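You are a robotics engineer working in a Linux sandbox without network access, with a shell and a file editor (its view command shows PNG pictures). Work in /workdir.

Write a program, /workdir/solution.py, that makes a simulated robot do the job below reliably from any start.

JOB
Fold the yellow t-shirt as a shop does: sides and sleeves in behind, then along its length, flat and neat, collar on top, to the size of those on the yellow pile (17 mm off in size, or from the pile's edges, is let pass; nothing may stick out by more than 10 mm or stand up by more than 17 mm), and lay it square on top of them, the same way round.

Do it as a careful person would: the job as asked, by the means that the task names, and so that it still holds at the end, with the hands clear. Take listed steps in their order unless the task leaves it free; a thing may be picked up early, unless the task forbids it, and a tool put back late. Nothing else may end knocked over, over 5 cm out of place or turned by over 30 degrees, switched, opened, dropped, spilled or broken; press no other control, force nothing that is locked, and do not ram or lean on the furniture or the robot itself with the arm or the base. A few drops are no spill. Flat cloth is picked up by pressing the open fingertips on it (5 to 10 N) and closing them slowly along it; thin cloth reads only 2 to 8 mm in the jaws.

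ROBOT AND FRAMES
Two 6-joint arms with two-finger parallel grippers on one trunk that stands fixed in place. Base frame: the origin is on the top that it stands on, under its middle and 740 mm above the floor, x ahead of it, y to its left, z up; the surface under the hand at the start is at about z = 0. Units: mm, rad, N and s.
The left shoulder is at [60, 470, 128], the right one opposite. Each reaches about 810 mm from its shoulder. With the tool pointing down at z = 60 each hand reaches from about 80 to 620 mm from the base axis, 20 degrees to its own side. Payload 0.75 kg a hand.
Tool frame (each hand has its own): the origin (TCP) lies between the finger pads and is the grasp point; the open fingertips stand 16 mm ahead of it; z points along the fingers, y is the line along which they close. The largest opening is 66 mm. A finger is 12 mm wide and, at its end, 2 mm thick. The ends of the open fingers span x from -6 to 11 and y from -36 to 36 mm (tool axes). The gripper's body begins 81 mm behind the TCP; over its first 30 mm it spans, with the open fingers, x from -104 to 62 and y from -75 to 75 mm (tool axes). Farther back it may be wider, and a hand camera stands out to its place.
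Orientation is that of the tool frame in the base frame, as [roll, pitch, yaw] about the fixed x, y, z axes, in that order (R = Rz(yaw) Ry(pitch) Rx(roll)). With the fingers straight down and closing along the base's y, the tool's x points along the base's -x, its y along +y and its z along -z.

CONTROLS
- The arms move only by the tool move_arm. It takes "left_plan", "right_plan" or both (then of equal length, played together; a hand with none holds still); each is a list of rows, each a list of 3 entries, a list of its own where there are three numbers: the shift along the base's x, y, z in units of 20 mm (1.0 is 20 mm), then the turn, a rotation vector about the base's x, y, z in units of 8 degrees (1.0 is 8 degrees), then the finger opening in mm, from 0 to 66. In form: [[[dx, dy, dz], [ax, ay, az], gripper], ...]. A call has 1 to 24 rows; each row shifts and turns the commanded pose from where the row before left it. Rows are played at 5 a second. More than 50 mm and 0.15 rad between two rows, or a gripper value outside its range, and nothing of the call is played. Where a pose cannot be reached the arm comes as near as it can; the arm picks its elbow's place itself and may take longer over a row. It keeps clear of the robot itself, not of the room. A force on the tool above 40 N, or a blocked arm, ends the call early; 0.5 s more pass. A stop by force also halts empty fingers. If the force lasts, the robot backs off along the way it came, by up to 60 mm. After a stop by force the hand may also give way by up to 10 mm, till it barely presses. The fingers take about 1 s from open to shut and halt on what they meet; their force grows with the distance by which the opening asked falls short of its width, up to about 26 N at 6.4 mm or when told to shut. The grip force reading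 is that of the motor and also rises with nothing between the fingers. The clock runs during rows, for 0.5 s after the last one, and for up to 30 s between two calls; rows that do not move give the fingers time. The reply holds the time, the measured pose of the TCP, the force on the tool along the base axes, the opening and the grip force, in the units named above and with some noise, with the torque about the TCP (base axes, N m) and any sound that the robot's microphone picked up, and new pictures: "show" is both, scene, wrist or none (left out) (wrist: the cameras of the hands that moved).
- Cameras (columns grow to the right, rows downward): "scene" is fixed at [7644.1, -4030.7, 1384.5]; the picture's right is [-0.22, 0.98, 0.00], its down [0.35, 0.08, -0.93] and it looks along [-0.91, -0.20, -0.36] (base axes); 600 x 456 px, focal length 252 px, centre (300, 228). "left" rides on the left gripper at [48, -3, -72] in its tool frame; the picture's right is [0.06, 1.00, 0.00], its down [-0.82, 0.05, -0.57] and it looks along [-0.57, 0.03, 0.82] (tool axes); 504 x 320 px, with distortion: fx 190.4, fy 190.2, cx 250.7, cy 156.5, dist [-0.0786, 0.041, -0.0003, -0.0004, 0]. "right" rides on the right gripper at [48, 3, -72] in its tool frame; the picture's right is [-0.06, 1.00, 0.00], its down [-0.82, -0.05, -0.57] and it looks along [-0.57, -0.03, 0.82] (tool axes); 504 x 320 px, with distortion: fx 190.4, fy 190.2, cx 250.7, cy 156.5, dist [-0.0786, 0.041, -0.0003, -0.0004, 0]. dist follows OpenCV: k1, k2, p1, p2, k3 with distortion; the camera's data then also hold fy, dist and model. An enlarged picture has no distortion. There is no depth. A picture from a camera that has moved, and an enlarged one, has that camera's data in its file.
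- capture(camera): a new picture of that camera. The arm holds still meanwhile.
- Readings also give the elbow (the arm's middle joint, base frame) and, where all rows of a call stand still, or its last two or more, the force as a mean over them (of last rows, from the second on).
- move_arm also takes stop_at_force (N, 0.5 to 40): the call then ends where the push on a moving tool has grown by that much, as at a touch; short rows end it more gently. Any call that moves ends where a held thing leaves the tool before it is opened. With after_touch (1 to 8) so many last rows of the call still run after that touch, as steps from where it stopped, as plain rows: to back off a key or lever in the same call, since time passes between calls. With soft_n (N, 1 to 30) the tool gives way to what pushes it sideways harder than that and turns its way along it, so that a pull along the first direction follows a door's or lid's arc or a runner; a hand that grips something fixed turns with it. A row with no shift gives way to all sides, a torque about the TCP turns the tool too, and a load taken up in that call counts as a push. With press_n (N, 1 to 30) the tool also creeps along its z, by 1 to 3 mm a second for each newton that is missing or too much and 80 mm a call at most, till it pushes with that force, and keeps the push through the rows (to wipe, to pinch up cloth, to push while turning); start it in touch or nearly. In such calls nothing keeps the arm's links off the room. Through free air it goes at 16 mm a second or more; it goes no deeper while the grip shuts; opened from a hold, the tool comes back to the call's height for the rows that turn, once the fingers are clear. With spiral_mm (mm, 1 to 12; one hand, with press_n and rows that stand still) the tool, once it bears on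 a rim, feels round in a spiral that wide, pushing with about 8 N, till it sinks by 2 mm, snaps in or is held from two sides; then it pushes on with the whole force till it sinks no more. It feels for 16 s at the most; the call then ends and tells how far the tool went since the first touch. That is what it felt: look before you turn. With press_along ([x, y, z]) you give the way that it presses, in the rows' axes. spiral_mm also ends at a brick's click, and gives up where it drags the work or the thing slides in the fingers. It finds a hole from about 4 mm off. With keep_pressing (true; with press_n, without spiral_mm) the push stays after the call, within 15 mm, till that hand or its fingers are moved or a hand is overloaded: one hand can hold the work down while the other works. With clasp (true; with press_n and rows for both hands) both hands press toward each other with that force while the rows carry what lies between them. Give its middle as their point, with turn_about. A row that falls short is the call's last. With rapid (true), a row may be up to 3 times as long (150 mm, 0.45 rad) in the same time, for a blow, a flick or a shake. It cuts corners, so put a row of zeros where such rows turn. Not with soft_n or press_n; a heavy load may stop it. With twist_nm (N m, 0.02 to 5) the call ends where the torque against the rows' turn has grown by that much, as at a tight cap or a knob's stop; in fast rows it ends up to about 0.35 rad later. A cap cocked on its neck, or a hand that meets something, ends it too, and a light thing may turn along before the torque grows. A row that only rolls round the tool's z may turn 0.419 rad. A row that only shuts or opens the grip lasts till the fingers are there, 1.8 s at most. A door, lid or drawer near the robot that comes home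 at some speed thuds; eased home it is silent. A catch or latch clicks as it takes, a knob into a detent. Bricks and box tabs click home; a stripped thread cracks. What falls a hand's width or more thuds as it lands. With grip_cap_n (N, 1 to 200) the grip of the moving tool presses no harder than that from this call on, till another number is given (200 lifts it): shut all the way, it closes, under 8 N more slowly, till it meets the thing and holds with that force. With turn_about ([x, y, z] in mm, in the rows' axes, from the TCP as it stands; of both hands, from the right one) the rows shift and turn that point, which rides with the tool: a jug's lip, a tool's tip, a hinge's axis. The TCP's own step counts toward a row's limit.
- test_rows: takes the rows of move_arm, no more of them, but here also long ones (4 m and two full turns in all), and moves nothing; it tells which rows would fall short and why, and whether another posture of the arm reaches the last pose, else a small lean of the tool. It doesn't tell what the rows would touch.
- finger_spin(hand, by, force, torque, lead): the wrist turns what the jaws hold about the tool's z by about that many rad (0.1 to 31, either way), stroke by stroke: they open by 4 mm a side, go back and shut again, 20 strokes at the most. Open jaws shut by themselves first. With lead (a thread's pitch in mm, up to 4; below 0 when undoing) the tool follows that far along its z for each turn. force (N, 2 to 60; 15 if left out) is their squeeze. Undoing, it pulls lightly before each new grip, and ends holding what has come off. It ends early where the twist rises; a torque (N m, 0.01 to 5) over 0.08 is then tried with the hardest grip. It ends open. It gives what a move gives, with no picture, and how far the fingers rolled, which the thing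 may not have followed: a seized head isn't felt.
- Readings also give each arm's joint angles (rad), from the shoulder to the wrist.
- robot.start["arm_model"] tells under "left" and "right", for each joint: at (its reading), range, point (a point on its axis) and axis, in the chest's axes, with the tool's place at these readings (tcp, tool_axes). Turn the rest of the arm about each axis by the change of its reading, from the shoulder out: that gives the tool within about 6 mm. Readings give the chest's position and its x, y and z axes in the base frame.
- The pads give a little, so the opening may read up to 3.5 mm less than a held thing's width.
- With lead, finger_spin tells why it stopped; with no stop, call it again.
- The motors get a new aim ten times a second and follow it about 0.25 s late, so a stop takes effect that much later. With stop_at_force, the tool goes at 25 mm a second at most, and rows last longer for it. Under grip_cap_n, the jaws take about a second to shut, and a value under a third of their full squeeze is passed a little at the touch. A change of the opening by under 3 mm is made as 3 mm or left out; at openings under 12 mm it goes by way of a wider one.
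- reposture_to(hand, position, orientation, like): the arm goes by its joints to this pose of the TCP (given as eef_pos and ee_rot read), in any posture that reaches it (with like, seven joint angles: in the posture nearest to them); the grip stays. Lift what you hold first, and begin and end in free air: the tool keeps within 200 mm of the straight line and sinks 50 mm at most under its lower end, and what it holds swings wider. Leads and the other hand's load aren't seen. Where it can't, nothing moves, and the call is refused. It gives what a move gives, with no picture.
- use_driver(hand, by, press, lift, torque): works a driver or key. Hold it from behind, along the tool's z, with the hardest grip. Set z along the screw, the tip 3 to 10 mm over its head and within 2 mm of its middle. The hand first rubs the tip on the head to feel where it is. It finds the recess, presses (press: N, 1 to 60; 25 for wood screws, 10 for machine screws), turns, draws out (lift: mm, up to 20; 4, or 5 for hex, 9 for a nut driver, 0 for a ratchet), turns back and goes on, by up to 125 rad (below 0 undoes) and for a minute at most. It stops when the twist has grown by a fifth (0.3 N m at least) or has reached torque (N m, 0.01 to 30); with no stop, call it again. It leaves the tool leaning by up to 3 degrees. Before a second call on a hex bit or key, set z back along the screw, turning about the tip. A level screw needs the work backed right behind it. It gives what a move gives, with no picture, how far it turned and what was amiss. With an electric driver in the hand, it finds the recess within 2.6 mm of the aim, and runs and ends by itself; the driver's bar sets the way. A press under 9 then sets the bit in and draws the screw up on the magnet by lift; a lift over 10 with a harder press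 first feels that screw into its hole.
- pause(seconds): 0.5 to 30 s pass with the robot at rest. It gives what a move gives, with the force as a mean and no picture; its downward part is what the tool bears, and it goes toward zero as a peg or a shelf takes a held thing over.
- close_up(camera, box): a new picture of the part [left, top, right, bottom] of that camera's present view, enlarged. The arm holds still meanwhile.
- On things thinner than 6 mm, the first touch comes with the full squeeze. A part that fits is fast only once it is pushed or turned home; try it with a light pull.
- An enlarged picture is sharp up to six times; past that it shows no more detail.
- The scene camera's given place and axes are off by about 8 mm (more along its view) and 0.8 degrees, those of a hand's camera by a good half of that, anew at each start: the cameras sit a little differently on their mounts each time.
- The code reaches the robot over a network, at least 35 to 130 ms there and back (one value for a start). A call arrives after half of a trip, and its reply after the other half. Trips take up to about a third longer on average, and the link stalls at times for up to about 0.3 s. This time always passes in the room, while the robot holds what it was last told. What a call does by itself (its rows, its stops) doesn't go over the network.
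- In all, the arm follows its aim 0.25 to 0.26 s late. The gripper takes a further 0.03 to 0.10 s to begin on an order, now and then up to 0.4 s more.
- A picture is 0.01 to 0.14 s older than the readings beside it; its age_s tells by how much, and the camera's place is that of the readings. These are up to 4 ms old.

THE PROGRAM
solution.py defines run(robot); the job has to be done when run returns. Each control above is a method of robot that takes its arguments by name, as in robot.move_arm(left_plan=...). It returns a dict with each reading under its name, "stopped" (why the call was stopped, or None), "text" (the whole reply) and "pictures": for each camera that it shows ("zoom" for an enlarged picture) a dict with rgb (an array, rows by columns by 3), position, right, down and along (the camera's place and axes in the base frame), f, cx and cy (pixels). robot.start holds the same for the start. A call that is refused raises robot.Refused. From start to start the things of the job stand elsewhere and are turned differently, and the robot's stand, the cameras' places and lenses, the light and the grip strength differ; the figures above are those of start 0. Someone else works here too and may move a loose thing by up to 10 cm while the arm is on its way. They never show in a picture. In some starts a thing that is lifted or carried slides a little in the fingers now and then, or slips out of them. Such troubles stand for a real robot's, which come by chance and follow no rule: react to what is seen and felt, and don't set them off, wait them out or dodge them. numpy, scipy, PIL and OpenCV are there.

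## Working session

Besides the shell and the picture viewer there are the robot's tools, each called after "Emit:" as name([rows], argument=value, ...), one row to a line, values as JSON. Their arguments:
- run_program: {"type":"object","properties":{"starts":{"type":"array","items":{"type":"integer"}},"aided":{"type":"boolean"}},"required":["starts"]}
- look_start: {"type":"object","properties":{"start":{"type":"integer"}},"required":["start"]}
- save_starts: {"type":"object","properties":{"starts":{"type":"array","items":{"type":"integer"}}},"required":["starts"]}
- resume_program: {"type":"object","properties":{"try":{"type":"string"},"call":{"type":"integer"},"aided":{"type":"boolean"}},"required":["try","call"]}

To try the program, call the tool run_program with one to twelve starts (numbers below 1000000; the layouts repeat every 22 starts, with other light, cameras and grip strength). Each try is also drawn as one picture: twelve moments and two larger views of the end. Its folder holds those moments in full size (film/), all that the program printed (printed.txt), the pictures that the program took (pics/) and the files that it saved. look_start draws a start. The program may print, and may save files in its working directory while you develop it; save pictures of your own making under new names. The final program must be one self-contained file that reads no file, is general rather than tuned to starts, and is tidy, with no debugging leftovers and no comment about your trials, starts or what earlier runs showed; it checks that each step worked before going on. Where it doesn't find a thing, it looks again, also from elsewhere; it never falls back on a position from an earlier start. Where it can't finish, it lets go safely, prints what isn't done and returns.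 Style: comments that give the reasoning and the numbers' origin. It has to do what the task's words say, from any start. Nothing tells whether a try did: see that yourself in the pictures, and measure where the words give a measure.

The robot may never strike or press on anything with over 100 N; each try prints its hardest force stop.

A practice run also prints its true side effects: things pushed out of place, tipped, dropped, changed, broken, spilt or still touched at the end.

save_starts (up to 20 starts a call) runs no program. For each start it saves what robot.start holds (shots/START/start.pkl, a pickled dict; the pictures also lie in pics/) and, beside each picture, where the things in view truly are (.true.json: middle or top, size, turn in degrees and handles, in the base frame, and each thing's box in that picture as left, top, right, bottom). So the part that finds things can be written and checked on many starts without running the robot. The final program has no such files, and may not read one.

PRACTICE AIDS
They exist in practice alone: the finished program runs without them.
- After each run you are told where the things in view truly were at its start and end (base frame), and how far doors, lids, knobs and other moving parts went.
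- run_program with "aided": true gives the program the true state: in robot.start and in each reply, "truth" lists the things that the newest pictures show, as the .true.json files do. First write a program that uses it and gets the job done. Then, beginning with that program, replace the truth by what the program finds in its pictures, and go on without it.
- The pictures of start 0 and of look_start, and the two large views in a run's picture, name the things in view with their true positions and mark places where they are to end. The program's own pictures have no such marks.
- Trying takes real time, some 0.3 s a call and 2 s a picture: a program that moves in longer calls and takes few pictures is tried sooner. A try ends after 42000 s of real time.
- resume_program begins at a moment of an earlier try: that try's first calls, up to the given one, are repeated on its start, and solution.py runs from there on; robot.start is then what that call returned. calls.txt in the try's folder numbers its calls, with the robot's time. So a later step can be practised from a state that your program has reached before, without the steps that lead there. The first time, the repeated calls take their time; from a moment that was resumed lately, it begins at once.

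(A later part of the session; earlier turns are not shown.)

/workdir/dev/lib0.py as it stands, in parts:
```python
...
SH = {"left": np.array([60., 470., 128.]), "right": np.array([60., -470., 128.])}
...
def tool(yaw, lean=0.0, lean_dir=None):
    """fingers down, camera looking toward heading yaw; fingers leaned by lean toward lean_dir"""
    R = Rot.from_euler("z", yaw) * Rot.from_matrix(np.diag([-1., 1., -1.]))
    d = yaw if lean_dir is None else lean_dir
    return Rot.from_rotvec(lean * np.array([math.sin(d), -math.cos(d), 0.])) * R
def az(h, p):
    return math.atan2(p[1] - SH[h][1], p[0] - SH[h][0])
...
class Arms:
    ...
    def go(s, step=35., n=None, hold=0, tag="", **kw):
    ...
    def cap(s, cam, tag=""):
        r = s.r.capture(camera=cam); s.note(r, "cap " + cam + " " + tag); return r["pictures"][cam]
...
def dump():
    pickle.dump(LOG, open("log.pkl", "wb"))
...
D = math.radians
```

Emit:
run_program(starts=[13], aided=true)

```text
start 13: the program ran to its end; ended at 21 s after 11 calls; force stops 0; side effects: none; picture: runs/006_start13/film.png
truly, at the start (base frame, mm): yellow t-shirt middle [195.0, 89.0, 24.0], its own corners (two of the hem, then the upper outer ends) [[177.0, 113.0, 1.0], [174.0, 88.0, 1.0], [235.0, 52.0, 1.0], [114.0, 73.0, 7.0]], the middle of its top edge [251.0, 112.0, 10.0], 24% lying open; tape roll middle [531.0, -497.0, 24.0], turned -90.0 degrees; folded yellow t-shirt middle [229.0, -265.0, 52.0], turned -118.0 degrees; folded yellow t-shirt middle [225.0, -260.0, 31.0], turned -117.0 degrees; folded yellow t-shirt middle [228.0, -268.0, 10.0], turned -120.0 degrees; forme leaflet middle [552.0, -788.0, 133.0], turned 0.0 degrees; card box middle [761.0, -476.0, 18.0], turned 98.0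 degrees
truly, at the end (base frame, mm): yellow t-shirt middle [273.0, 58.0, 18.0], its own corners (two of the hem, then the upper outer ends) [[252.0, 98.0, 1.0], [258.0, 14.0, 1.0], [320.0, -26.0, 1.0], [184.0, 52.0, 2.0]], the middle of its top edge [310.0, 99.0, 2.0], 28% lying open; folded yellow t-shirt middle [229.0, -265.0, 52.0], turned -118.0 degrees; folded yellow t-shirt middle [225.0, -260.0, 31.0], turned -117.0 degrees; folded yellow t-shirt middle [228.0, -268.0, 10.0], turned -120.0 degrees
] cmd [195.  89.  35.] F [1.5, -3.1, 6.0] w 13.2 28.1
     r [248.0, -197.8, 431.9] cmd [ 250. -200.  430.] F [-6.9, -11.8, -19.8] w 65.9 0.0
[8]  t=13.8 wall=147 stop=None
     l [280.0, 59.8, 297.1] cmd [280.  60. 300.] F [-9.9, 18.5, -13.6] w 12.7 28.1
     r [248.0, -197.8, 431.9] cmd [ 250. -200.  430.] F [-6.5, -11.2, -19.2] w 65.9 0.1
[9]  t=15.0 wall=170 stop=None
     l [285.0, 58.4, 342.2] cmd [300.  60. 480.] F [-4.4, 7.1, -4.7] w 12.7 27.4
     r [248.0, -197.8, 431.9] cmd [ 250. -200.  430.] F [-6.4, -12.3, -18.6] w 65.9 0.1
[10]  t=17.5 wall=217 stop=None
     l [285.2, 58.4, 342.3] cmd [300.  60. 480.] F [-1.8, 3.3, -1.8] w 12.7 27.8
     r [201.2, -328.6, 304.2] cmd [ 200. -330.  300.] F [7.7, 0.5, 5.5] w 65.9 0.1
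[{'name': 'yellow t-shirt', 'centre': [284.0, 48.0, 284.0], 'corners': [[274.0, 154.0, 303.0], [230.0, 153.0, 304.0], [228.0, -48.0, 233.0], [379.0, 11.0, 237.0]], 'top_z': 353.0, 'own_corners': [[276.0, 82.0, 298.0], [259.0, -2.0, 166.0], [314.0, -24.0, 204.0], [259.0, 53.0, 259.0]], 'lies_open': 0.16, 'neck': [294.0, 69.0, 206.0]}, {'name': 'folded yellow t-shirt', 'centre': [229.0, -265.0, 52.0], 'size': [189.0, 229.0, 21.0], 'yaw': -118.0, 'tilt': 0, 'foot_top_z': [42.0, 62.0]}, {'name': 'folded yellow t-shirt', 'centre': [225.0, -260.0, 31.0], 'size': [189.0, 229.0, 21.0], 'yaw': -117.0, 'tilt': 0, 'foot_top_z': [18.0, 43.0]}, {'name': 'folded yellow t-shirt', 'centre': [228.0, -268.0, 10.0], 'size': [189.0, 229.0, 21.0], 'yaw': -120.0, 'tilt': 0, 'foot_top_z': [-2.0, 22.0]}]
[11]  t=21.4 wall=245 stop=None
     l [284.1, 60.3, 346.4] cmd [300.  60. 480.] F [-0.4, 2.4, 2.1] w 65.8 0.0
     r [200.8, -328.5, 304.0] cmd [ 200. -330.  300.] F [6.0, 2.4, 3.3] w 65.9 0.0
[{'name': 'yellow t-shirt', 'centre': [273.0, 58.0, 18.0], 'corners': [[233.0, 182.0, 6.0], [150.0, 120.0, 14.0], [323.0, -72.0, 7.0], [397.0, 62.0, 10.0]], 'top_z': 59.0, 'own_corners': [[252.0, 98.0, 1.0], [258.0, 14.0, 1.0], [320.0, -26.0, 1.0], [184.0, 52.0, 2.0]], 'lies_open': 0.28, 'neck': [310.0, 99.0, 2.0]}, {'name': 'folded yellow t-shirt', 'centre': [229.0, -265.0, 52.0], 'size': [189.0, 229.0, 21.0], 'yaw': -118.0, 'tilt': 0, 'foot_top_z': [42.0, 62.0]}, {'name': 'folded yellow t-shirt', 'centre': [225.0, -260.0, 31.0], 'size': [189.0, 229.0, 21.0], 'yaw': -117.0, 'tilt': 0, 'foot_top_z': [18.0, 43.0]}, {'name': 'folded yellow t-shirt', 'centre': [228.0, -268.0, 10.0], 'size': [189.0, 229.0, 21.0], 'yaw': -120.0, 'tilt': 0, 'foot_top_z': [-2.0, 22.0]}]
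```

```bash
cd /workdir; ls -R runs/006_start13; cat runs/006_start13/printed.txt | cut -c1-400; cat runs/006_start13/calls.txt | cut -c1-200
```

```text
runs/006_start13:
calls.txt
film
film.png
log.pkl
pics
printed.txt
solution.py

runs/006_start13/film:
00_0s.png
01_3s.png
02_3s.png
03_11s.png
04_14s.png
05_14s.png
06_15s.png
07_15s.png
08_18s.png
09_21s.png
10_21s.png
11_21s.png

runs/006_start13/pics:
000_left.json
000_left.png
000_right.json
000_right.png
000_scene.json
000_scene.png
001_left.json
001_left.png
001_right.json
001_right.png
001_scene.json
001_scene.png
002_zoom.json
002_zoom.png
003_zoom.json
003_zoom.png
004_zoom.json
004_zoom.png
005_left.json
005_left.png
006_left.json
006_left.png
007_left.json
007_left.png
009_left.json
009_left.png
009_scene.json
009_scene.png
010_left.json
010_left.png
010_scene.json
010_scene.png
011_right.json
011_right.png
011_scene.json
011_scene.png
012_left.json
012_left.png
012_scene.json
012_scene.png
[{'name': 'yellow t-shirt', 'centre': [195.0, 89.0, 24.0], 'corners': [[156.0, 204.0, 27.0], [76.0, 139.0, 12.0], [214.0, -17.0, 11.0], [309.0, 60.0, 1.0]], 'top_z': 68.0, 'own_corners': [[177.0, 113.0, 1.0], [174.0, 88.0, 1.0], [235.0, 52.0, 1.0], [114.0, 73.0, 7.0]], 'lies_open': 0.24, 'neck': [251.0, 112.0, 10.0]}, {'name': 'tape roll', 'centre': [531.0, -497.0, 24.0], 'size': [110.0, 110.0, 48
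[1]  t=3.2 wall=5 stop=None
     l [252.9, 201.6, 430.5] cmd [250. 200. 430.] F [-5.6, 9.2, -16.4] w 65.9 0.1
     r [248.0, -197.9, 431.9] cmd [ 250. -200.  430.] F [-6.6, -12.9, -19.4] w 65.9 0.1
time_s: 3.2
left_eef_pos: [252.9, 201.6, 430.5]
left_ee_rot: [-3.136, 0.171, 2.194]
left_wrist_force: [-5.6, 9.2, -16.4]
left_mean force: [-6.36, 9.62, -16.59]
left_wrist_torque: [-0.25, -0.24, 0.05]
left_width: 65.9
left_grasp_force: 0.1
left_joint angles: [0.944, 0.054, 0.0, 0.773, 0.007, 2.145, 0.0]
left_elbow: [104.1, 408.9, 424.0]
right_eef_pos: [248.0, -197.9, 431.9]
right_ee_rot: [-3.14, 0.183, -2.187]
right_wrist_force: [-6.6, -12.9, -19.4]
right_mean force: [-6.7, -10.32, -17.0]
right_wrist_torque: [0.33, -0.13, 0.1]
right_width: 65.9
right_grasp_force: 0.1
right_joint angles: [0.969, 0.049, 0.0, 0.777, -0.005, 2.135, 0.01]
right_elbow: [102.1, -409.0, 425.0]
left joints allow a turn about the tool's z of: [2.967, -2.967]
right joints allow a turn about the tool's z of: [2.967, -2.967]
chest position: [-0.0, -0.0, 127.9]
chest axes: [[1.0, 0.0, 0.0], [0.0, 1.0, 0.0], [0.0, 0.0, 1.0]]
head pan, tilt: [0.087, 1.152]
[2] zoom left  t=3.2 wall=5 stop=None
     l [252.9, 201.6, 430.5] cmd [250. 200. 430.] F [-5.6, 9.2, -16.4] w 65.9 0.1
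     r [248.0, -197.9, 431.9] cmd [ 250. -200.  430.] F [-6.6, -12.9, -19.4] w 65.9 0.1
{'position': array([214.7, 248.2, 491.9]), 'right': array([ 0.7783,  0.6277, -0.0141]), 'down': array([ 0.4526, -0.5453,  0.7055]), 'along': array([ 0.4352, -0.5554, -0.7086]), 'f': 188.6, 'cx': 250.5, 'cy': 169.5, 'age_s': 0.086, 'rgb': (319, 504, 3)}
[3] zoom left  t=3.2 wall=6 stop=None
     l [252.9, 201.6, 430.5] cmd [250. 200. 430.] F [-5.6, 9.2, -16.4] w 65.9 0.1
     r [248.0, -197.9, 431.9] cmd [ 250. -200.  430.] F [-6.6, -12.9, -19.4] w 65.9 0.1
{'position': array([214.8, 248.3, 491.9]), 'right': array([ 0.7786,  0.6274, -0.0137]), 'down': array([ 0.4522, -0.5457,  0.7055]), 'along': array([ 0.4352, -0.5555, -0.7086]), 'f': 366.1, 'cx': 249.0, 'cy': 311.9, 'age_s': 0.112, 'rgb': (319, 504, 3)}
[4] zoom scene  t=3.2 wall=6 stop=None
     l [252.9, 201.6, 430.5] cmd [250. 200. 430.] F [-5.6, 9.2, -16.4] w 65.9 0.1
     r [248.0, -197.9, 431.9] cmd [ 250. -200.  430.] F [-6.6, -12.9, -19.4] w 65.9 0.1
{'position': array([-96.5,   5.5, 635.3]), 'right': array([ 0.0871, -0.9962,  0.    ]), 'down': array([-0.9104, -0.0796, -0.4061]), 'along': array([ 0.4045,  0.0354, -0.9138]), 'f': 888.7, 'cx': 365.1, 'cy': 254.1, 'age_s': 0.085, 'rgb': (456, 600, 3)}
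[5]  t=5.8 wall=9 stop=None
     l [195.6, 91.2, 151.0] cmd [195.  89. 150.] F [0.2, -0.7, 5.3] w 65.9 0.1
     r [248.0, -197.8, 431.9] cmd [ 250. -200.  430.] F [-6.4, -11.9, -19.3] w 65.9 0.1
[6]  t=7.6 wall=20 stop=None
     l [194.6, 89.9, 39.4] cmd [195.  89.  35.] F [1.0, -2.9, 7.8] w 65.9 0.1
     r [248.0, -197.8, 431.9] cmd [ 250. -200.  430.] F [-6.7, -12.3, -19.4] w 65.9 0.1
[7]  t=10.8 wall=85 stop=None
     l [194.2, 90.5, 36.6] cmd [195.  89.  35.] F [1.5, -3.1, 6.0] w 13.2 28.1
     r [248.0, -197.8, 431.9] cmd [ 250. -200.  430.] F [-6.9, -11.8, -19.8] w 65.9 0.0
[8]  t=13.8 wall=147 stop=None
     l [280.0, 59.8, 297.1] cmd [280.  60. 300.] F [-9.9, 18.5, -13.6] w 12.7 28.1
     r [248.0, -197.8, 431.9] cmd [ 250. -200.  430.] F [-6.5, -11.2, -19.2] w 65.9 0.1
[9]  t=15.0 wall=170 stop=None
     l [285.0, 58.4, 342.2] cmd [300.  60. 480.] F [-4.4, 7.1, -4.7] w 12.7 27.4
     r [248.0, -197.8, 431.9] cmd [ 250. -200.  430.] F [-6.4, -12.3, -18.6] w 65.9 0.1
[10]  t=17.5 wall=217 stop=None
     l [285.2, 58.4, 342.3] cmd [300.  60. 480.] F [-1.8, 3.3, -1.8] w 12.7 27.8
     r [201.2, -328.6, 304.2] cmd [ 200. -330.  300.] F [7.7, 0.5, 5.5] w 65.9 0.1
[{'name': 'yellow t-shirt', 'centre': [284.0, 48.0, 284.0], 'corners': [[274.0, 154.0, 303.0], [230.0, 153.0, 304.0], [228.0, -48.0, 233.0], [379.0, 11.0, 237.0]], 'top_z': 353.0, 'own_corners': [[276.0, 82.0, 298.0], [259.0, -2.0, 166.0], [314.0, -24.0, 204.0], [259.0, 53.0, 259.0]], 'lies_open': 0.16, 'neck': [294.0, 69.0, 206.0]}, {'name': 'folded yellow t-shirt', 'centre': [229.0, -265.0, 52.0
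[11]  t=21.4 wall=245 stop=None
     l [284.1, 60.3, 346.4] cmd [300.  60. 480.] F [-0.4, 2.4, 2.1] w 65.8 0.0
     r [200.8, -328.5, 304.0] cmd [ 200. -330.  300.] F [6.0, 2.4, 3.3] w 65.9 0.0
[{'name': 'yellow t-shirt', 'centre': [273.0, 58.0, 18.0], 'corners': [[233.0, 182.0, 6.0], [150.0, 120.0, 14.0], [323.0, -72.0, 7.0], [397.0, 62.0, 10.0]], 'top_z': 59.0, 'own_corners': [[252.0, 98.0, 1.0], [258.0, 14.0, 1.0], [320.0, -26.0, 1.0], [184.0, 52.0, 2.0]], 'lies_open': 0.28, 'neck': [310.0, 99.0, 2.0]}, {'name': 'folded yellow t-shirt', 'centre': [229.0, -265.0, 52.0], 'size': [189.0,
1 3.2 s move_arm
2 3.3 s close_up
3 3.3 s close_up
4 3.4 s close_up
5 5.8 s move_arm
6 7.6 s move_arm
7 10.8 s move_arm
8 13.8 s move_arm
9 15.0 s move_arm
10 17.5 s move_arm
11 21.4 s move_arm
```

View /workdir/runs/006_start13/film.png

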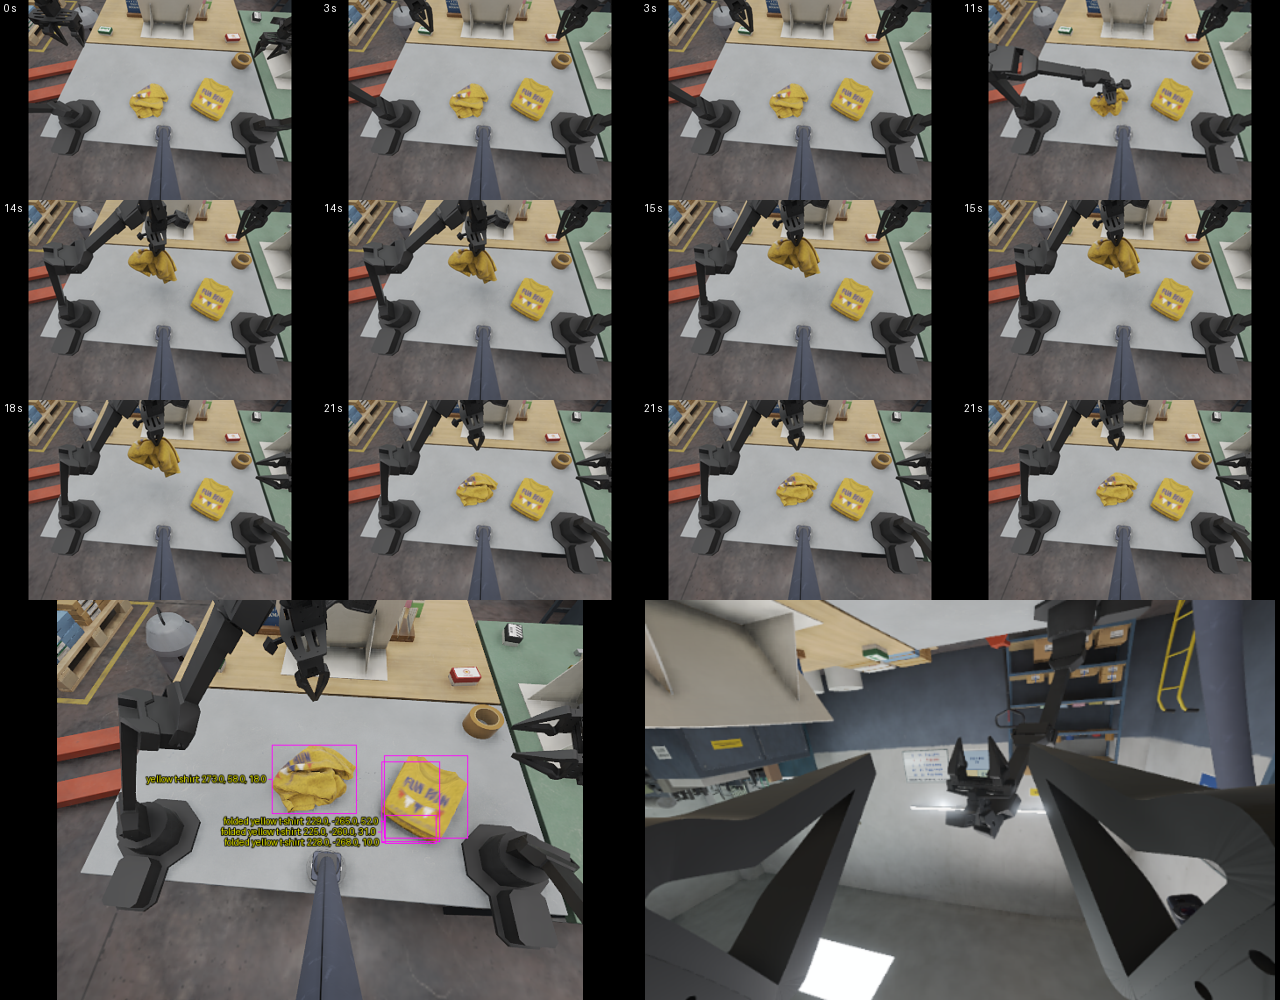

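```bash
cd /workdir; which gcc g++ cc clang tcc rustc go as ld; python3 -m pip list 2>/dev/null; free -g; lscpu | head -20; cat > dev/mont.py <<'EOF'
import sys
from PIL import Image, ImageDraw
def mont(files, out, cols=3, rot=True, scale=1.0):
    ims=[]
    for f in files:
        im=Image.open(f).convert('RGB')
        if rot and im.size[0]==504: im=im.rotate(180)
        if scale!=1: im=im.resize((int(im.size[0]*scale),int(im.size[1]*scale)),Image.LANCZOS)
        ImageDraw.Draw(im).text((3,3),'/'.join(f.split('/')[-3::2]),fill=(255,0,255))
        ims.append(im)
    w=max(i.size[0] for i in ims);h=max(i.size[1] for i in ims)
    W=Image.new('RGB',(w*cols,h*((len(ims)+cols-1)//cols)))
    for k,i in enumerate(ims): W.paste(i,((k%cols)*w,(k//cols)*h))
    W.save(out)
if __name__=='__main__':
    mont(sys.argv[4:],sys.argv[1],int(sys.argv[2]),True,float(sys.argv[3]))
EOF
cd runs/006_start13/pics; python3 /workdir/dev/mont.py /tmp/a.png 3 1 001_left.png 001_right.png 002_zoom.png 003_zoom.png 005_left.png 006_left.png 007_left.png 010_left.png 011_right.png; python3 -c "
import pickle
L=pickle.load(open('../log.pkl','rb'))
print(L[8][1]['text']); print(L[8][1].keys())"
```

```text
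               total        used        free      shared  buff/cache   available
Mem:               3           0           3           0           0           3
Swap:              0           0           0
time_s: 15.0
left_eef_pos: [285.0, 58.4, 342.2]
left_ee_rot: [-3.136, 0.131, 1.911]
left_wrist_force: [-4.4, 7.1, -4.7]
left_wrist_torque: [-0.35, -0.22, 0.06]
left_width: 12.7
left_grasp_force: 27.4
left_joint angles: [1.059, 0.593, 0.0, 0.264, 0.031, 2.159, -0.154]
left_elbow: [166.1, 280.8, 344.1]
left hand out of reach, approached as far as the arm can: row 3 (row 3: joint 5 at its end (1 is at the shoulder); short by 23.0 mm and 0.07 rad)
right_eef_pos: [248.0, -197.8, 431.9]
right_ee_rot: [-3.14, 0.183, -2.187]
right_wrist_force: [-6.4, -12.3, -18.6]
right_wrist_torque: [0.35, -0.15, 0.12]
right_width: 65.9
right_grasp_force: 0.1
right_joint angles: [0.969, 0.049, 0.0, 0.777, -0.005, 2.135, 0.01]
right_elbow: [102.1, -409.0, 425.0]
left joints allow a turn about the tool's z of: [2.793, -3.142]
chest position: [-0.0, -0.0, 127.9]
chest axes: [[1.0, 0.0, 0.0], [0.0, 1.0, 0.0], [0.0, 0.0, 1.0]]
head pan, tilt: [0.087, 1.152]
dict_keys(['stopped', 'text', 'time_s', 'left_eef_pos', 'left_ee_rot', 'left_wrist_force', 'left_wrist_torque', 'left_width', 'left_grasp_force', 'left_joint angles', 'left_elbow', 'left hand out of reach, approached as far as the arm can', 'right_eef_pos', 'right_ee_rot', 'right_wrist_force', 'right_wrist_torque', 'right_width', 'right_grasp_force', 'right_joint angles', 'right_elbow', "left joints allow a turn about the tool's z of", 'chest position', 'chest axes', 'head pan, tilt', 'truth', 'pictures'])which: no gcc in (/usr/local/sbin:/usr/local/bin:/usr/sbin:/usr/bin:/sbin:/bin)
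which: no g++ in (/usr/local/sbin:/usr/local/bin:/usr/sbin:/usr/bin:/sbin:/bin)
which: no cc in (/usr/local/sbin:/usr/local/bin:/usr/sbin:/usr/bin:/sbin:/bin)
which: no clang in (/usr/local/sbin:/usr/local/bin:/usr/sbin:/usr/bin:/sbin:/bin)
which: no tcc in (/usr/local/sbin:/usr/local/bin:/usr/sbin:/usr/bin:/sbin:/bin)
which: no rustc in (/usr/local/sbin:/usr/local/bin:/usr/sbin:/usr/bin:/sbin:/bin)
which: no go in (/usr/local/sbin:/usr/local/bin:/usr/sbin:/usr/bin:/sbin:/bin)
which: no as in (/usr/local/sbin:/usr/local/bin:/usr/sbin:/usr/bin:/sbin:/bin)
which: no ld in (/usr/local/sbin:/usr/local/bin:/usr/sbin:/usr/bin:/sbin:/bin)
bash: lscpu: command not found
```

View /tmp/a.png

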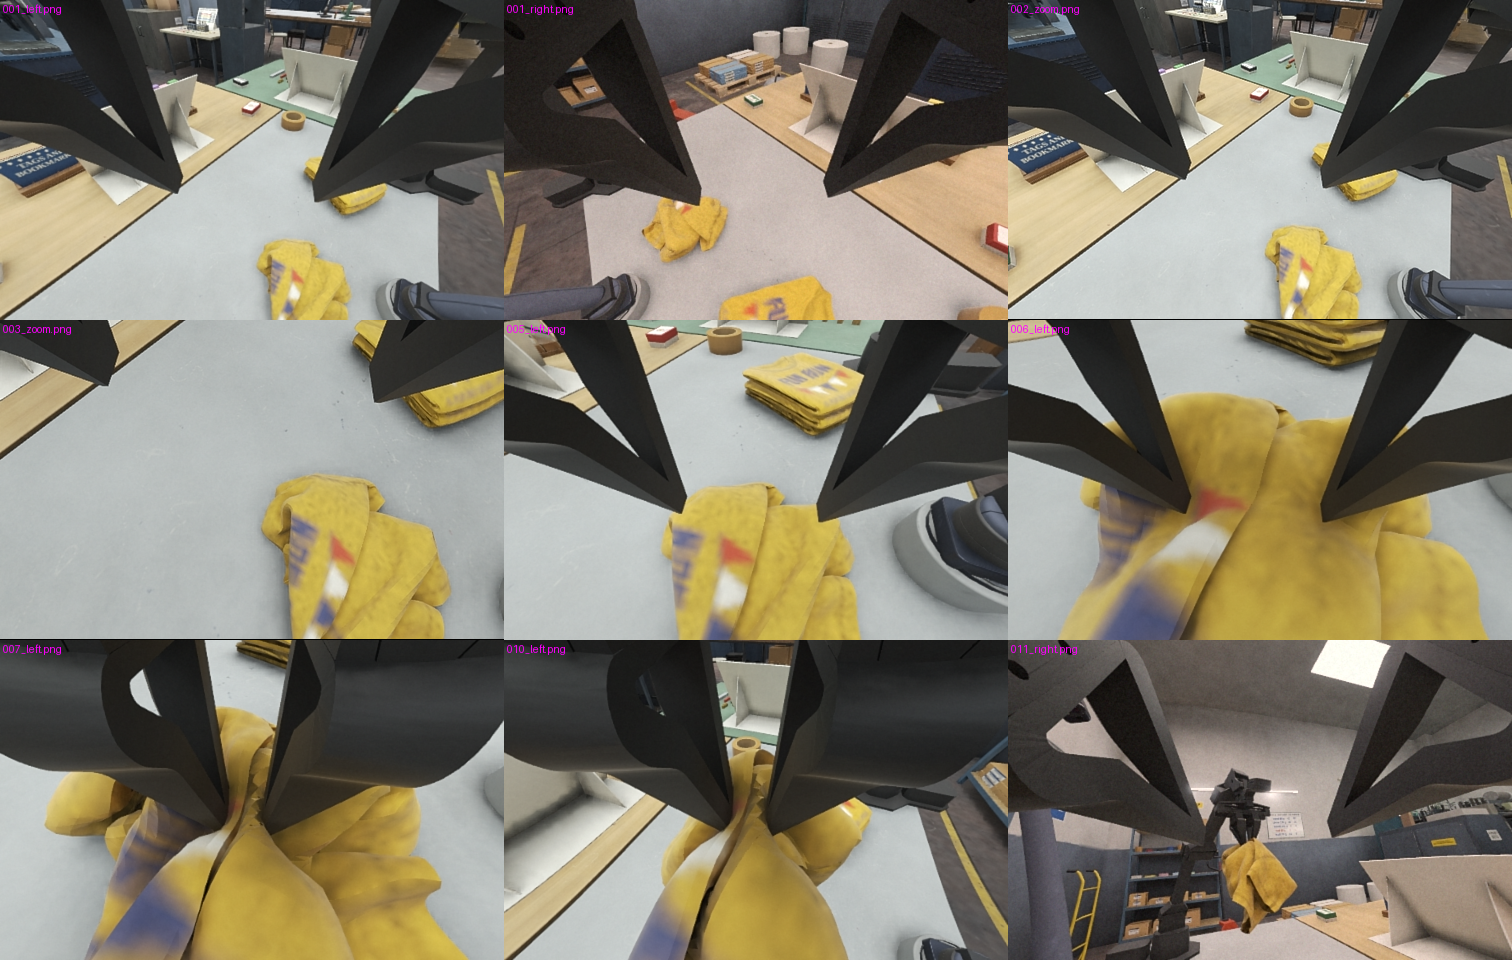

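```bash
cd /workdir/dev && cat >> lib0.py <<'EOF'
QLO = np.array([-3.05, -1.81, 0.035, -3.05, -1.83, -3.05]); QHI = np.array([3.05, 1.22, 3.1, 3.05, 2.19, 3.05])
def Ry(a): c, s = math.cos(a), math.sin(a); return np.array([[c, 0, s], [0, 1, 0], [-s, 0, c]])
def Rz(a): c, s = math.cos(a), math.sin(a); return np.array([[c, -s, 0], [s, c, 0], [0, 0, 1]])
def fk(h, q):
    """q: waist (about +z), shoulder, elbow, forearm roll, wrist pitch, wrist roll"""
    R = Rz(q[0]) @ Ry(q[1]); e = SH[h] + R @ [60, 0, 300.]
    R = R @ Ry(q[2]); w = e + R[:, 2] * 300
    R = R @ Rz(q[3]) @ Ry(q[4]) @ Rz(q[5])
    return w + R[:, 2] * 200, R, e, w
def ik(h, p, R):
    R = R.as_matrix() if hasattr(R, "as_matrix") else R
    w = np.asarray(p, float) - 200 * R[:, 2] - SH[h]
    q0 = math.atan2(w[1], w[0]); r = math.hypot(w[0], w[1]); d = np.linalg.norm(w); a = math.hypot(60, 300); o = math.atan2(60, 300)
    c = (d * d - a * a - 9e4) / (600 * a)
    if abs(c) > 1: return None
    b = math.acos(c)
    q1 = math.atan2(r, w[2]) - math.atan2(300 * math.sin(b), a + 300 * c) - o; q2 = b + o
    M = (Rz(q0) @ Ry(q1 + q2)).T @ R
    q4 = math.acos(np.clip(M[2, 2], -1, 1)); q3 = math.atan2(M[1, 2], M[0, 2]); q5 = math.atan2(M[2, 1], -M[2, 0])
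    return np.array([q0, q1, q2, q3, q4, q5])
def ok(h, p, R, m=0.05):
    q = ik(h, p, R)
    return q is not None and q[2] > 0.45 and np.all(q > QLO + m) and np.all(q < QHI - m)
EOF
python3 - <<'EOF'
exec(open('/workdir/dev/lib0.py').read())
L=pickle.load(open('/workdir/runs/006_start13/log.pkl','rb'))
for t,r in L:
    for h in SH:
        if h+'_eef_pos' in r:
            print(h[0],ik(h,r[h+'_eef_pos'],Rot.from_euler('xyz',r[h+'_ee_rot'])).round(3),r[h+'_joint angles'])
EOF
cat > e2.py <<'EOF'
def view(h, target, cam):
    """tool pose that puts the target in the free part of the picture"""
    d = np.asarray(target, float) - cam
    hor = math.hypot(d[0], d[1]); a = math.atan2(d[1], d[0])
    R = tool(a, math.atan2(hor, -d[2]) - D(17))
    return np.asarray(cam) - R.apply([48, 0, -72]), R
def run(robot):
    A = Arms(robot)
    rng = np.random.default_rng(1)
    try:
        A.go(left=([300, 380, 330], tool(-0.3)), right=([300, -380, 330], tool(0.3)), show="both")
        for k in range(22):
            goal = {}
            for h, s in (("left", 1), ("right", -1)):
                while True:
                    p = np.array([rng.uniform(150, 420), s * rng.uniform(120, 380), rng.uniform(150, 430)])
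                    tg = np.array([rng.uniform(150, 400), s * rng.uniform(-100, 200), 0])
                    a = az(h, p) + rng.uniform(-0.9, 0.9)
                    d = tg - p
                    R = tool(a, min(D(35), math.atan2(math.hypot(d[0], d[1]), -d[2])), math.atan2(d[1], d[0]))
                    if ok(h, p, R, 0.1) and all(ok(h, A.p[h] + (p - A.p[h]) * t, Rot.from_rotvec((R * A.R[h].inv()).as_rotvec() * t) * A.R[h], 0.03) for t in (.25, .5, .75)) and abs(ik(h, p, R)[3]) < 1.2: break
                goal[h] = (p, R)
            A.go(**goal, step=45, hold=2, show="wrist", tag="cal")
        r = A.cap("scene")
    finally:
        dump()
EOF
cat lib0.py e2.py > ../solution.py
```

```text
l [-0.944  0.053  0.774 -0.007  2.144 -0.   ] [0.944, 0.054, 0.0, 0.773, 0.007, 2.145, 0.0]
r [ 0.969  0.047  0.777 -0.005  2.134  0.011] [0.969, 0.049, 0.0, 0.777, -0.005, 2.135, 0.01]
l [-1.226  0.166  1.617 -0.002  1.357 -0.002] [1.227, 0.168, 0.0, 1.614, 0.002, 1.358, 0.002]
r [ 0.969  0.048  0.776 -0.005  2.135  0.011] [0.969, 0.049, 0.0, 0.777, -0.005, 2.135, 0.01]
l [-1.23   0.303  1.819 -0.002  1.015 -0.   ] [1.23, 0.305, 0.0, 1.819, 0.002, 1.014, -0.002]
r [ 0.969  0.048  0.776 -0.005  2.135  0.011] [0.969, 0.049, 0.0, 0.777, -0.005, 2.135, 0.01]
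l [-1.23   0.305  1.826 -0.002  1.005  0.002] [1.229, 0.307, 0.0, 1.824, 0.003, 1.005, -0.003]
r [ 0.969  0.048  0.776 -0.005  2.135  0.011] [0.969, 0.049, 0.0, 0.777, -0.005, 2.135, 0.01]
l [-1.077  0.511  0.587 -0.005  2.047  0.152] [1.077, 0.511, 0.0, 0.588, 0.005, 2.046, -0.152]
r [ 0.969  0.048  0.776 -0.005  2.135  0.011] [0.969, 0.049, 0.0, 0.777, -0.005, 2.135, 0.01]
l [-1.059  0.595  0.257 -0.034  2.161  0.152] [1.059, 0.593, 0.0, 0.264, 0.031, 2.159, -0.154]
r [ 0.969  0.048  0.776 -0.005  2.135  0.011] [0.969, 0.049, 0.0, 0.777, -0.005, 2.135, 0.01]
Traceback (most recent call last):
  File "<stdin>", line 6, in <module>
AttributeError: 'NoneType' object has no attribute 'round'
```

Emit:
run_program(starts=[13,0,17,21], aided=true)

```text
start 13: the program ran to its end; ended at 59 s after 24 calls; force stops 0; side effects: none; picture: runs/007_start13/film.png
truly, at the start (base frame, mm): yellow t-shirt middle [195.0, 89.0, 24.0], its own corners (two of the hem, then the upper outer ends) [[177.0, 113.0, 1.0], [174.0, 88.0, 1.0], [235.0, 52.0, 1.0], [114.0, 73.0, 7.0]], the middle of its top edge [251.0, 112.0, 10.0], 24% lying open; tape roll middle [531.0, -497.0, 24.0], turned -90.0 degrees; folded yellow t-shirt middle [229.0, -265.0, 52.0], turned -118.0 degrees; folded yellow t-shirt middle [225.0, -260.0, 31.0], turned -117.0 degrees; folded yellow t-shirt middle [228.0, -268.0, 10.0], turned -120.0 degrees; forme leaflet middle [552.0, -788.0, 133.0], turned 0.0 degrees; card box middle [761.0, -476.0, 18.0], turned 98.0 degrees
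truly, at the end (base frame, mm): yellow t-shirt middle [195.0, 89.0, 24.0], its own corners (two of the hem, then the upper outer ends) [[177.0, 113.0, 1.0], [174.0, 88.0, 1.0], [235.0, 52.0, 1.0], [114.0, 73.0, 7.0]], the middle of its top edge [251.0, 112.0, 10.0], 24% lying open; folded yellow t-shirt middle [229.0, -265.0, 52.0], turned -118.0 degrees; folded yellow t-shirt middle [225.0, -260.0, 31.0], turned -117.0 degrees; folded yellow t-shirt middle [228.0, -268.0, 10.0], turned -120.0 degrees; tape roll middle [531.0, -497.0, 24.0], turned -90.0 degrees
] w 65.9 0.1
[13] cal t=32.7 wall=56 stop=None
     l [320.7, 300.7, 289.8] cmd [318.8 300.3 296. ] F [9.9, -3.7, 3.5] w 65.9 0.1
     r [202.6, -377.5, 363.1] cmd [ 204.3 -376.9  362.3] F [-4.9, 4.0, -11.4] w 65.9 0.1
[14] cal t=36.1 wall=61 stop=None
     l [251.5, 251.8, 151.4] cmd [253.  251.  154.7] F [8.8, -6.5, 2.3] w 65.9 0.1
     r [350.2, -237.3, 207.1] cmd [ 352.  -235.1  208.6] F [-10.1, -5.8, -2.3] w 65.9 0.0
[15] cal t=39.1 wall=68 stop=None
     l [245.2, 319.1, 155.9] cmd [247.9 317.8 157.4] F [9.9, -4.7, 0.7] w 65.9 0.0
     r [185.6, -179.2, 307.0] cmd [ 184.5 -177.9  307.4] F [-3.4, -7.7, -9.8] w 65.9 0.0
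[16] cal t=41.3 wall=73 stop=None
     l [379.0, 314.9, 318.4] cmd [382.5 310.4 318.5] F [-14.3, 3.2, -9.2] w 65.9 0.1
     r [169.9, -370.4, 305.8] cmd [ 170.3 -370.3  301.2] F [5.4, 3.7, 6.0] w 65.9 0.1
[17] cal t=43.5 wall=78 stop=None
     l [156.9, 170.5, 339.3] cmd [159.2 168.6 338.9] F [-0.3, 4.7, -3.9] w 65.9 0.1
     r [191.9, -254.8, 198.3] cmd [ 191.7 -252.7  190.3] F [0.8, -4.2, 6.9] w 65.9 0.0
[18] cal t=46.1 wall=83 stop=None
     l [160.0, 170.2, 204.4] cmd [162.4 165.5 203.7] F [-0.1, -0.4, 5.6] w 65.9 0.0
     r [407.3, -325.4, 339.9] cmd [ 407.6 -327.1  338. ] F [-14.0, -1.9, -12.9] w 65.9 0.0
[19] cal t=48.9 wall=89 stop=None
     l [179.9, 215.6, 173.0] cmd [181.9 213.7 176.2] F [1.3, -9.6, 4.6] w 65.9 0.1
     r [226.3, -147.9, 359.3] cmd [ 227.8 -145.4  357.5] F [-3.4, -12.0, -11.6] w 65.9 0.2
[20] cal t=50.5 wall=91 stop=None
     l [257.9, 301.8, 192.8] cmd [266.  298.2 193.8] F [-9.1, -0.8, -4.5] w 65.9 0.0
     r [206.7, -224.7, 279.2] cmd [ 208.4 -227.8  279.7] F [2.6, 9.1, 7.1] w 65.9 0.0
[21] cal t=52.5 wall=96 stop=None
     l [368.7, 139.9, 173.0] cmd [373.1 136.1 176. ] F [-8.7, 10.9, -5.2] w 65.9 0.0
     r [185.5, -218.2, 247.7] cmd [ 185.7 -220.5  245. ] F [3.0, 7.1, 6.9] w 65.9 0.0
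[22] cal t=55.1 wall=101 stop=None
     l [397.7, 284.1, 181.9] cmd [400.2 281.8 182.7] F [-14.1, 1.2, -3.8] w 65.9 0.0
     r [317.3, -279.8, 159.4] cmd [ 320.6 -280.3  159. ] F [-11.1, -1.0, -4.4] w 65.9 0.0
[23] cal t=58.6 wall=107 stop=None
     l [331.7, 301.7, 191.3] cmd [331.  300.1 195.8] F [11.9, -1.3, 2.8] w 65.9 0.1
     r [324.0, -367.1, 248.4] cmd [ 324.3 -366.2  247.8] F [-5.0, 2.5, -7.1] w 65.9 0.1
[24] cap scene  t=58.6 wall=108 stop=None
     l [331.7, 301.7, 191.3] cmd [331.  300.1 195.8] F [11.9, -1.3, 2.8] w 65.9 0.1
     r [324.0, -367.1, 248.4] cmd [ 324.3 -366.2  247.8] F [-5.0, 2.5, -7.1] w 65.9 0.1

start 0: the program ran to its end; ended at 59 s after 24 calls; force stops 0; side effects: none; picture: runs/007_start0/film.png
truly, at the start (base frame, mm): tape roll middle [491.0, -406.0, 24.0], turned -88.0 degrees; forme leaflet middle [521.0, -697.0, 133.0], turned 2.0 degrees; card box middle [720.0, -378.0, 18.0], turned 100.0 degrees
truly, at the end (base frame, mm): yellow t-shirt middle [137.0, 153.0, 24.0], its own corners (two of the hem, then the upper outer ends) [[125.0, 181.0, 1.0], [117.0, 157.0, 1.0], [169.0, 108.0, 1.0], [55.0, 154.0, 7.0]], the middle of its top edge [197.0, 163.0, 10.0], 23% lying open; tape roll middle [491.0, -406.0, 24.0], turned -88.0 degrees; folded yellow t-shirt middle [167.0, -211.0, 52.0], turned -59.0 degrees; folded yellow t-shirt middle [166.0, -216.0, 31.0], turned -58.0 degrees; folded yellow t-shirt middle [174.0, -218.0, 10.0], turned -60.0 degrees; forme leaflet middle [521.0, -697.0, 133.0], turned 2.0 degrees
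 66.0 0.0
[13] cal t=32.7 wall=61 stop=None
     l [321.6, 300.2, 293.1] cmd [318.8 300.3 296. ] F [12.3, -4.8, 5.6] w 66.0 0.0
     r [201.5, -375.8, 362.9] cmd [ 204.3 -376.9  362.3] F [-4.5, 4.6, -10.0] w 66.0 0.1
[14] cal t=36.1 wall=68 stop=None
     l [252.8, 252.0, 152.3] cmd [253.  251.  154.7] F [10.1, -6.7, 3.5] w 66.0 0.1
     r [347.4, -238.1, 207.5] cmd [ 352.  -235.1  208.6] F [-8.3, -6.3, -1.8] w 66.0 0.0
[15] cal t=39.1 wall=74 stop=None
     l [247.4, 318.6, 158.7] cmd [247.9 317.8 157.4] F [9.2, -4.5, 1.4] w 66.0 0.1
     r [185.7, -180.6, 306.7] cmd [ 184.5 -177.9  307.4] F [-2.0, -9.3, -10.0] w 66.0 0.0
[16] cal t=41.2 wall=78 stop=None
     l [384.3, 310.8, 320.6] cmd [382.5 310.4 318.5] F [-17.0, 3.3, -12.3] w 66.0 0.1
     r [170.3, -369.0, 302.9] cmd [ 170.3 -370.3  301.2] F [4.6, 3.1, 7.3] w 66.0 0.1
[17] cal t=43.4 wall=83 stop=None
     l [156.8, 169.0, 337.0] cmd [159.2 168.6 338.9] F [2.1, -3.9, 6.8] w 66.0 0.1
     r [191.3, -253.2, 196.6] cmd [ 191.7 -252.7  190.3] F [-0.2, -2.0, 6.5] w 66.0 0.0
[18] cal t=46.0 wall=88 stop=None
     l [160.0, 167.1, 209.2] cmd [162.4 165.5 203.7] F [-0.1, 0.0, 7.2] w 66.0 0.1
     r [408.6, -325.7, 338.6] cmd [ 407.6 -327.1  338. ] F [-14.4, -1.2, -11.6] w 66.0 0.0
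[19] cal t=48.9 wall=93 stop=None
     l [180.5, 214.4, 175.7] cmd [181.9 213.7 176.2] F [1.9, -9.5, 5.6] w 66.0 0.1
     r [226.3, -145.7, 360.9] cmd [ 227.8 -145.4  357.5] F [-3.1, -10.5, -10.9] w 66.0 0.1
[20] cal t=50.5 wall=97 stop=None
     l [259.8, 299.8, 194.8] cmd [266.  298.2 193.8] F [-8.1, 0.6, -4.8] w 66.0 0.0
     r [208.7, -226.9, 279.8] cmd [ 208.4 -227.8  279.7] F [2.1, 8.7, 7.4] w 66.0 0.0
[21] cal t=52.5 wall=101 stop=None
     l [367.7, 140.8, 173.8] cmd [373.1 136.1 176. ] F [-11.5, 13.6, -6.8] w 66.0 0.2
     r [186.8, -220.4, 247.3] cmd [ 185.7 -220.5  245. ] F [3.9, 6.4, 4.9] w 66.0 0.1
[22] cal t=55.0 wall=106 stop=None
     l [395.9, 285.7, 180.4] cmd [400.2 281.8 182.7] F [-16.0, 3.0, -5.4] w 66.0 0.1
     r [317.9, -283.5, 159.9] cmd [ 320.6 -280.3  159. ] F [-10.0, -1.2, -3.6] w 66.0 0.1
[23] cal t=58.6 wall=113 stop=None
     l [331.8, 301.7, 191.9] cmd [331.  300.1 195.8] F [14.3, -2.0, 2.9] w 66.0 0.1
     r [323.3, -366.7, 248.5] cmd [ 324.3 -366.2  247.8] F [-7.3, 2.5, -7.1] w 66.0 0.0
[24] cap scene  t=58.6 wall=113 stop=None
     l [331.8, 301.7, 191.9] cmd [331.  300.1 195.8] F [14.3, -2.0, 2.9] w 66.0 0.1
     r [323.3, -366.7, 248.5] cmd [ 324.3 -366.2  247.8] F [-7.3, 2.5, -7.1] w 66.0 0.0

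start 17: the program ran to its end; ended at 60 s after 24 calls; force stops 0; side effects: none; picture: runs/007_start17/film.png
truly, at the start (base frame, mm): 
truly, at the end (base frame, mm): 
66.0 0.0
[13] cal t=32.9 wall=62 stop=None
     l [321.4, 299.4, 293.1] cmd [318.8 300.3 296. ] F [12.4, -3.4, 5.0] w 66.0 0.1
     r [202.7, -376.0, 362.0] cmd [ 204.3 -376.9  362.3] F [-5.8, 3.7, -12.3] w 66.0 0.1
[14] cal t=36.3 wall=69 stop=None
     l [250.4, 251.8, 153.8] cmd [253.  251.  154.7] F [9.4, -6.3, 2.9] w 66.0 0.0
     r [350.1, -238.4, 204.6] cmd [ 352.  -235.1  208.6] F [-10.1, -6.5, -2.9] w 66.0 0.1
[15] cal t=39.4 wall=75 stop=None
     l [246.7, 318.6, 158.8] cmd [247.9 317.8 157.4] F [10.4, -4.0, 0.0] w 66.0 0.1
     r [182.8, -180.4, 305.4] cmd [ 184.5 -177.9  307.4] F [-2.7, -10.3, -10.9] w 66.0 0.1
[16] cal t=41.6 wall=80 stop=None
     l [382.1, 310.6, 321.4] cmd [382.5 310.4 318.5] F [-16.2, 3.1, -10.7] w 66.0 0.0
     r [172.0, -371.2, 305.4] cmd [ 170.3 -370.3  301.2] F [6.4, 2.7, 9.1] w 66.0 0.1
[17] cal t=43.9 wall=85 stop=None
     l [156.5, 168.4, 337.5] cmd [159.2 168.6 338.9] F [0.7, 0.1, 2.0] w 66.0 0.0
     r [191.6, -252.5, 194.5] cmd [ 191.7 -252.7  190.3] F [0.9, -3.2, 7.3] w 66.0 0.1
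[18] cal t=46.5 wall=90 stop=None
     l [159.4, 168.3, 209.2] cmd [162.4 165.5 203.7] F [0.4, 0.3, 6.2] w 66.0 0.1
     r [408.7, -328.3, 336.7] cmd [ 407.6 -327.1  338. ] F [-15.9, -2.3, -13.3] w 66.0 0.1
[19] cal t=49.4 wall=96 stop=None
     l [180.3, 214.1, 177.3] cmd [181.9 213.7 176.2] F [2.9, -12.3, 1.9] w 66.0 0.1
     r [229.3, -145.2, 356.9] cmd [ 227.8 -145.4  357.5] F [-4.2, -13.0, -13.4] w 66.0 0.1
[20] cal t=51.0 wall=99 stop=None
     l [261.4, 301.0, 194.4] cmd [266.  298.2 193.8] F [-8.8, -0.5, -5.8] w 66.0 0.0
     r [207.4, -224.9, 279.3] cmd [ 208.4 -227.8  279.7] F [3.3, 9.6, 8.0] w 66.0 0.0
[21] cal t=53.1 wall=103 stop=None
     l [369.6, 139.1, 174.6] cmd [373.1 136.1 176. ] F [-10.7, 12.8, -5.2] w 66.0 0.2
     r [184.7, -219.3, 245.9] cmd [ 185.7 -220.5  245. ] F [3.7, 6.8, 7.0] w 66.0 0.1
[22] cal t=55.7 wall=109 stop=None
     l [395.3, 281.9, 182.7] cmd [400.2 281.8 182.7] F [-15.1, 2.8, -4.9] w 66.0 0.2
     r [317.4, -282.2, 158.2] cmd [ 320.6 -280.3  159. ] F [-11.8, -2.5, -5.0] w 66.0 0.0
[23] cal t=59.3 wall=116 stop=None
     l [331.9, 302.0, 192.8] cmd [331.  300.1 195.8] F [14.1, -1.5, 1.4] w 66.0 0.0
     r [323.2, -366.6, 244.3] cmd [ 324.3 -366.2  247.8] F [-5.6, 2.3, -7.8] w 66.0 0.0
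[24] cap scene  t=59.3 wall=116 stop=None
     l [331.9, 302.0, 192.8] cmd [331.  300.1 195.8] F [14.1, -1.5, 1.4] w 66.0 0.0
     r [323.2, -366.6, 244.3] cmd [ 324.3 -366.2  247.8] F [-5.6, 2.3, -7.8] w 66.0 0.0

start 21: the program ran to its end; ended at 58 s after 24 calls; force stops 0; side effects: none; picture: runs/007_start21/film.png
truly, at the start (base frame, mm): tape roll middle [323.0, -461.0, 24.0], turned -98.0 degrees; card box middle [554.0, -473.0, 18.0], turned 90.0 degrees; forme leaflet middle [302.0, -752.0, 133.0], turned -8.0 degrees
truly, at the end (base frame, mm): tape roll middle [323.0, -461.0, 24.0], turned -98.0 degrees; card box middle [554.0, -473.0, 18.0], turned 90.0 degrees; forme leaflet middle [302.0, -752.0, 133.0], turned -8.0 degrees; card box middle [695.0, 506.0, 18.0], turned 77.0 degrees
0] w 66.1 0.1
[13] cal t=32.1 wall=56 stop=None
     l [321.8, 300.5, 290.6] cmd [318.8 300.3 296. ] F [13.1, -4.0, 4.4] w 66.1 0.0
     r [201.5, -376.5, 365.5] cmd [ 204.3 -376.9  362.3] F [-6.1, 4.2, -10.4] w 66.1 0.1
[14] cal t=35.5 wall=62 stop=None
     l [250.2, 253.0, 151.1] cmd [253.  251.  154.7] F [9.1, -6.3, 2.4] w 66.1 0.1
     r [348.4, -239.1, 208.7] cmd [ 352.  -235.1  208.6] F [-10.0, -5.7, -1.8] w 66.1 0.0
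[15] cal t=38.4 wall=68 stop=None
     l [247.4, 318.9, 157.6] cmd [247.9 317.8 157.4] F [11.1, -4.9, -0.1] w 66.1 0.0
     r [183.8, -179.4, 309.0] cmd [ 184.5 -177.9  307.4] F [-3.2, -8.2, -8.1] w 66.1 0.0
[16] cal t=40.6 wall=72 stop=None
     l [380.1, 312.1, 316.6] cmd [382.5 310.4 318.5] F [-14.5, 2.9, -10.9] w 66.1 0.1
     r [170.5, -370.0, 304.6] cmd [ 170.3 -370.3  301.2] F [6.3, 4.4, 7.9] w 66.1 0.0
[17] cal t=42.7 wall=76 stop=None
     l [157.2, 170.1, 335.9] cmd [159.2 168.6 338.9] F [0.7, -1.2, 1.6] w 66.1 0.1
     r [190.0, -254.5, 195.0] cmd [ 191.7 -252.7  190.3] F [-0.1, -3.9, 5.5] w 66.1 0.2
[18] cal t=45.5 wall=81 stop=None
     l [159.7, 167.5, 206.9] cmd [162.4 165.5 203.7] F [-0.1, 1.6, 6.4] w 66.1 0.1
     r [411.2, -327.2, 339.1] cmd [ 407.6 -327.1  338. ] F [-15.8, -1.4, -11.4] w 66.1 0.0
[19] cal t=48.2 wall=86 stop=None
     l [178.7, 215.1, 173.7] cmd [181.9 213.7 176.2] F [3.2, -10.4, 3.9] w 66.1 0.0
     r [226.4, -148.3, 360.1] cmd [ 227.8 -145.4  357.5] F [-2.1, -7.2, -4.2] w 66.1 0.0
[20] cal t=49.8 wall=90 stop=None
     l [262.1, 300.4, 192.0] cmd [266.  298.2 193.8] F [-9.4, 0.0, -6.1] w 66.1 0.1
     r [206.7, -226.3, 279.6] cmd [ 208.4 -227.8  279.7] F [3.8, 8.9, 7.5] w 66.1 0.1
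[21] cal t=51.8 wall=94 stop=None
     l [370.8, 138.3, 174.7] cmd [373.1 136.1 176. ] F [-9.1, 12.0, -4.6] w 66.1 0.1
     r [185.8, -219.8, 247.4] cmd [ 185.7 -220.5  245. ] F [2.6, 6.2, 6.3] w 66.1 0.0
[22] cal t=54.3 wall=99 stop=None
     l [395.9, 283.3, 181.3] cmd [400.2 281.8 182.7] F [-14.0, 2.8, -4.0] w 66.1 0.0
     r [317.2, -282.5, 160.9] cmd [ 320.6 -280.3  159. ] F [-9.7, -1.9, -2.6] w 66.1 0.1
[23] cal t=57.9 wall=106 stop=None
     l [331.1, 302.0, 190.0] cmd [331.  300.1 195.8] F [14.1, -1.8, 2.6] w 66.1 0.0
     r [323.6, -365.8, 244.5] cmd [ 324.3 -366.2  247.8] F [-1.1, 2.3, -7.2] w 66.1 0.1
[24] cap scene  t=57.9 wall=107 stop=None
     l [331.1, 302.0, 190.0] cmd [331.  300.1 195.8] F [14.1, -1.8, 2.6] w 66.1 0.0
     r [323.6, -365.8, 244.5] cmd [ 324.3 -366.2  247.8] F [-1.1, 2.3, -7.2] w 66.1 0.1
```

```bash
cd /workdir; for d in runs/*; do [ -f $d/printed.txt ] && (echo $d; grep '^\[[0-9]' $d/printed.txt | tail -1; stat -c %y $d/printed.txt $d/solution.py); done
```

```text
runs/006_start13
[11]  t=21.4 wall=245 stop=None
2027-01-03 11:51:26.542787594 +0000
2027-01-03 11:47:21.111278771 +0000
runs/007_start0
[24] cap scene  t=58.6 wall=113 stop=None
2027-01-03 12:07:29.286822782 +0000
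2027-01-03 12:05:35.237401496 +0000
runs/007_start13
[24] cap scene  t=58.6 wall=108 stop=None
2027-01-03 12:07:22.218822523 +0000
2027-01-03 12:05:34.033266898 +0000
runs/007_start17
[24] cap scene  t=59.3 wall=116 stop=None
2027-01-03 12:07:30.074822810 +0000
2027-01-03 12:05:33.088704374 +0000
runs/007_start21
[24] cap scene  t=57.9 wall=107 stop=None
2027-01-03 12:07:22.322822527 +0000
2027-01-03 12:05:34.857683929 +0000
```

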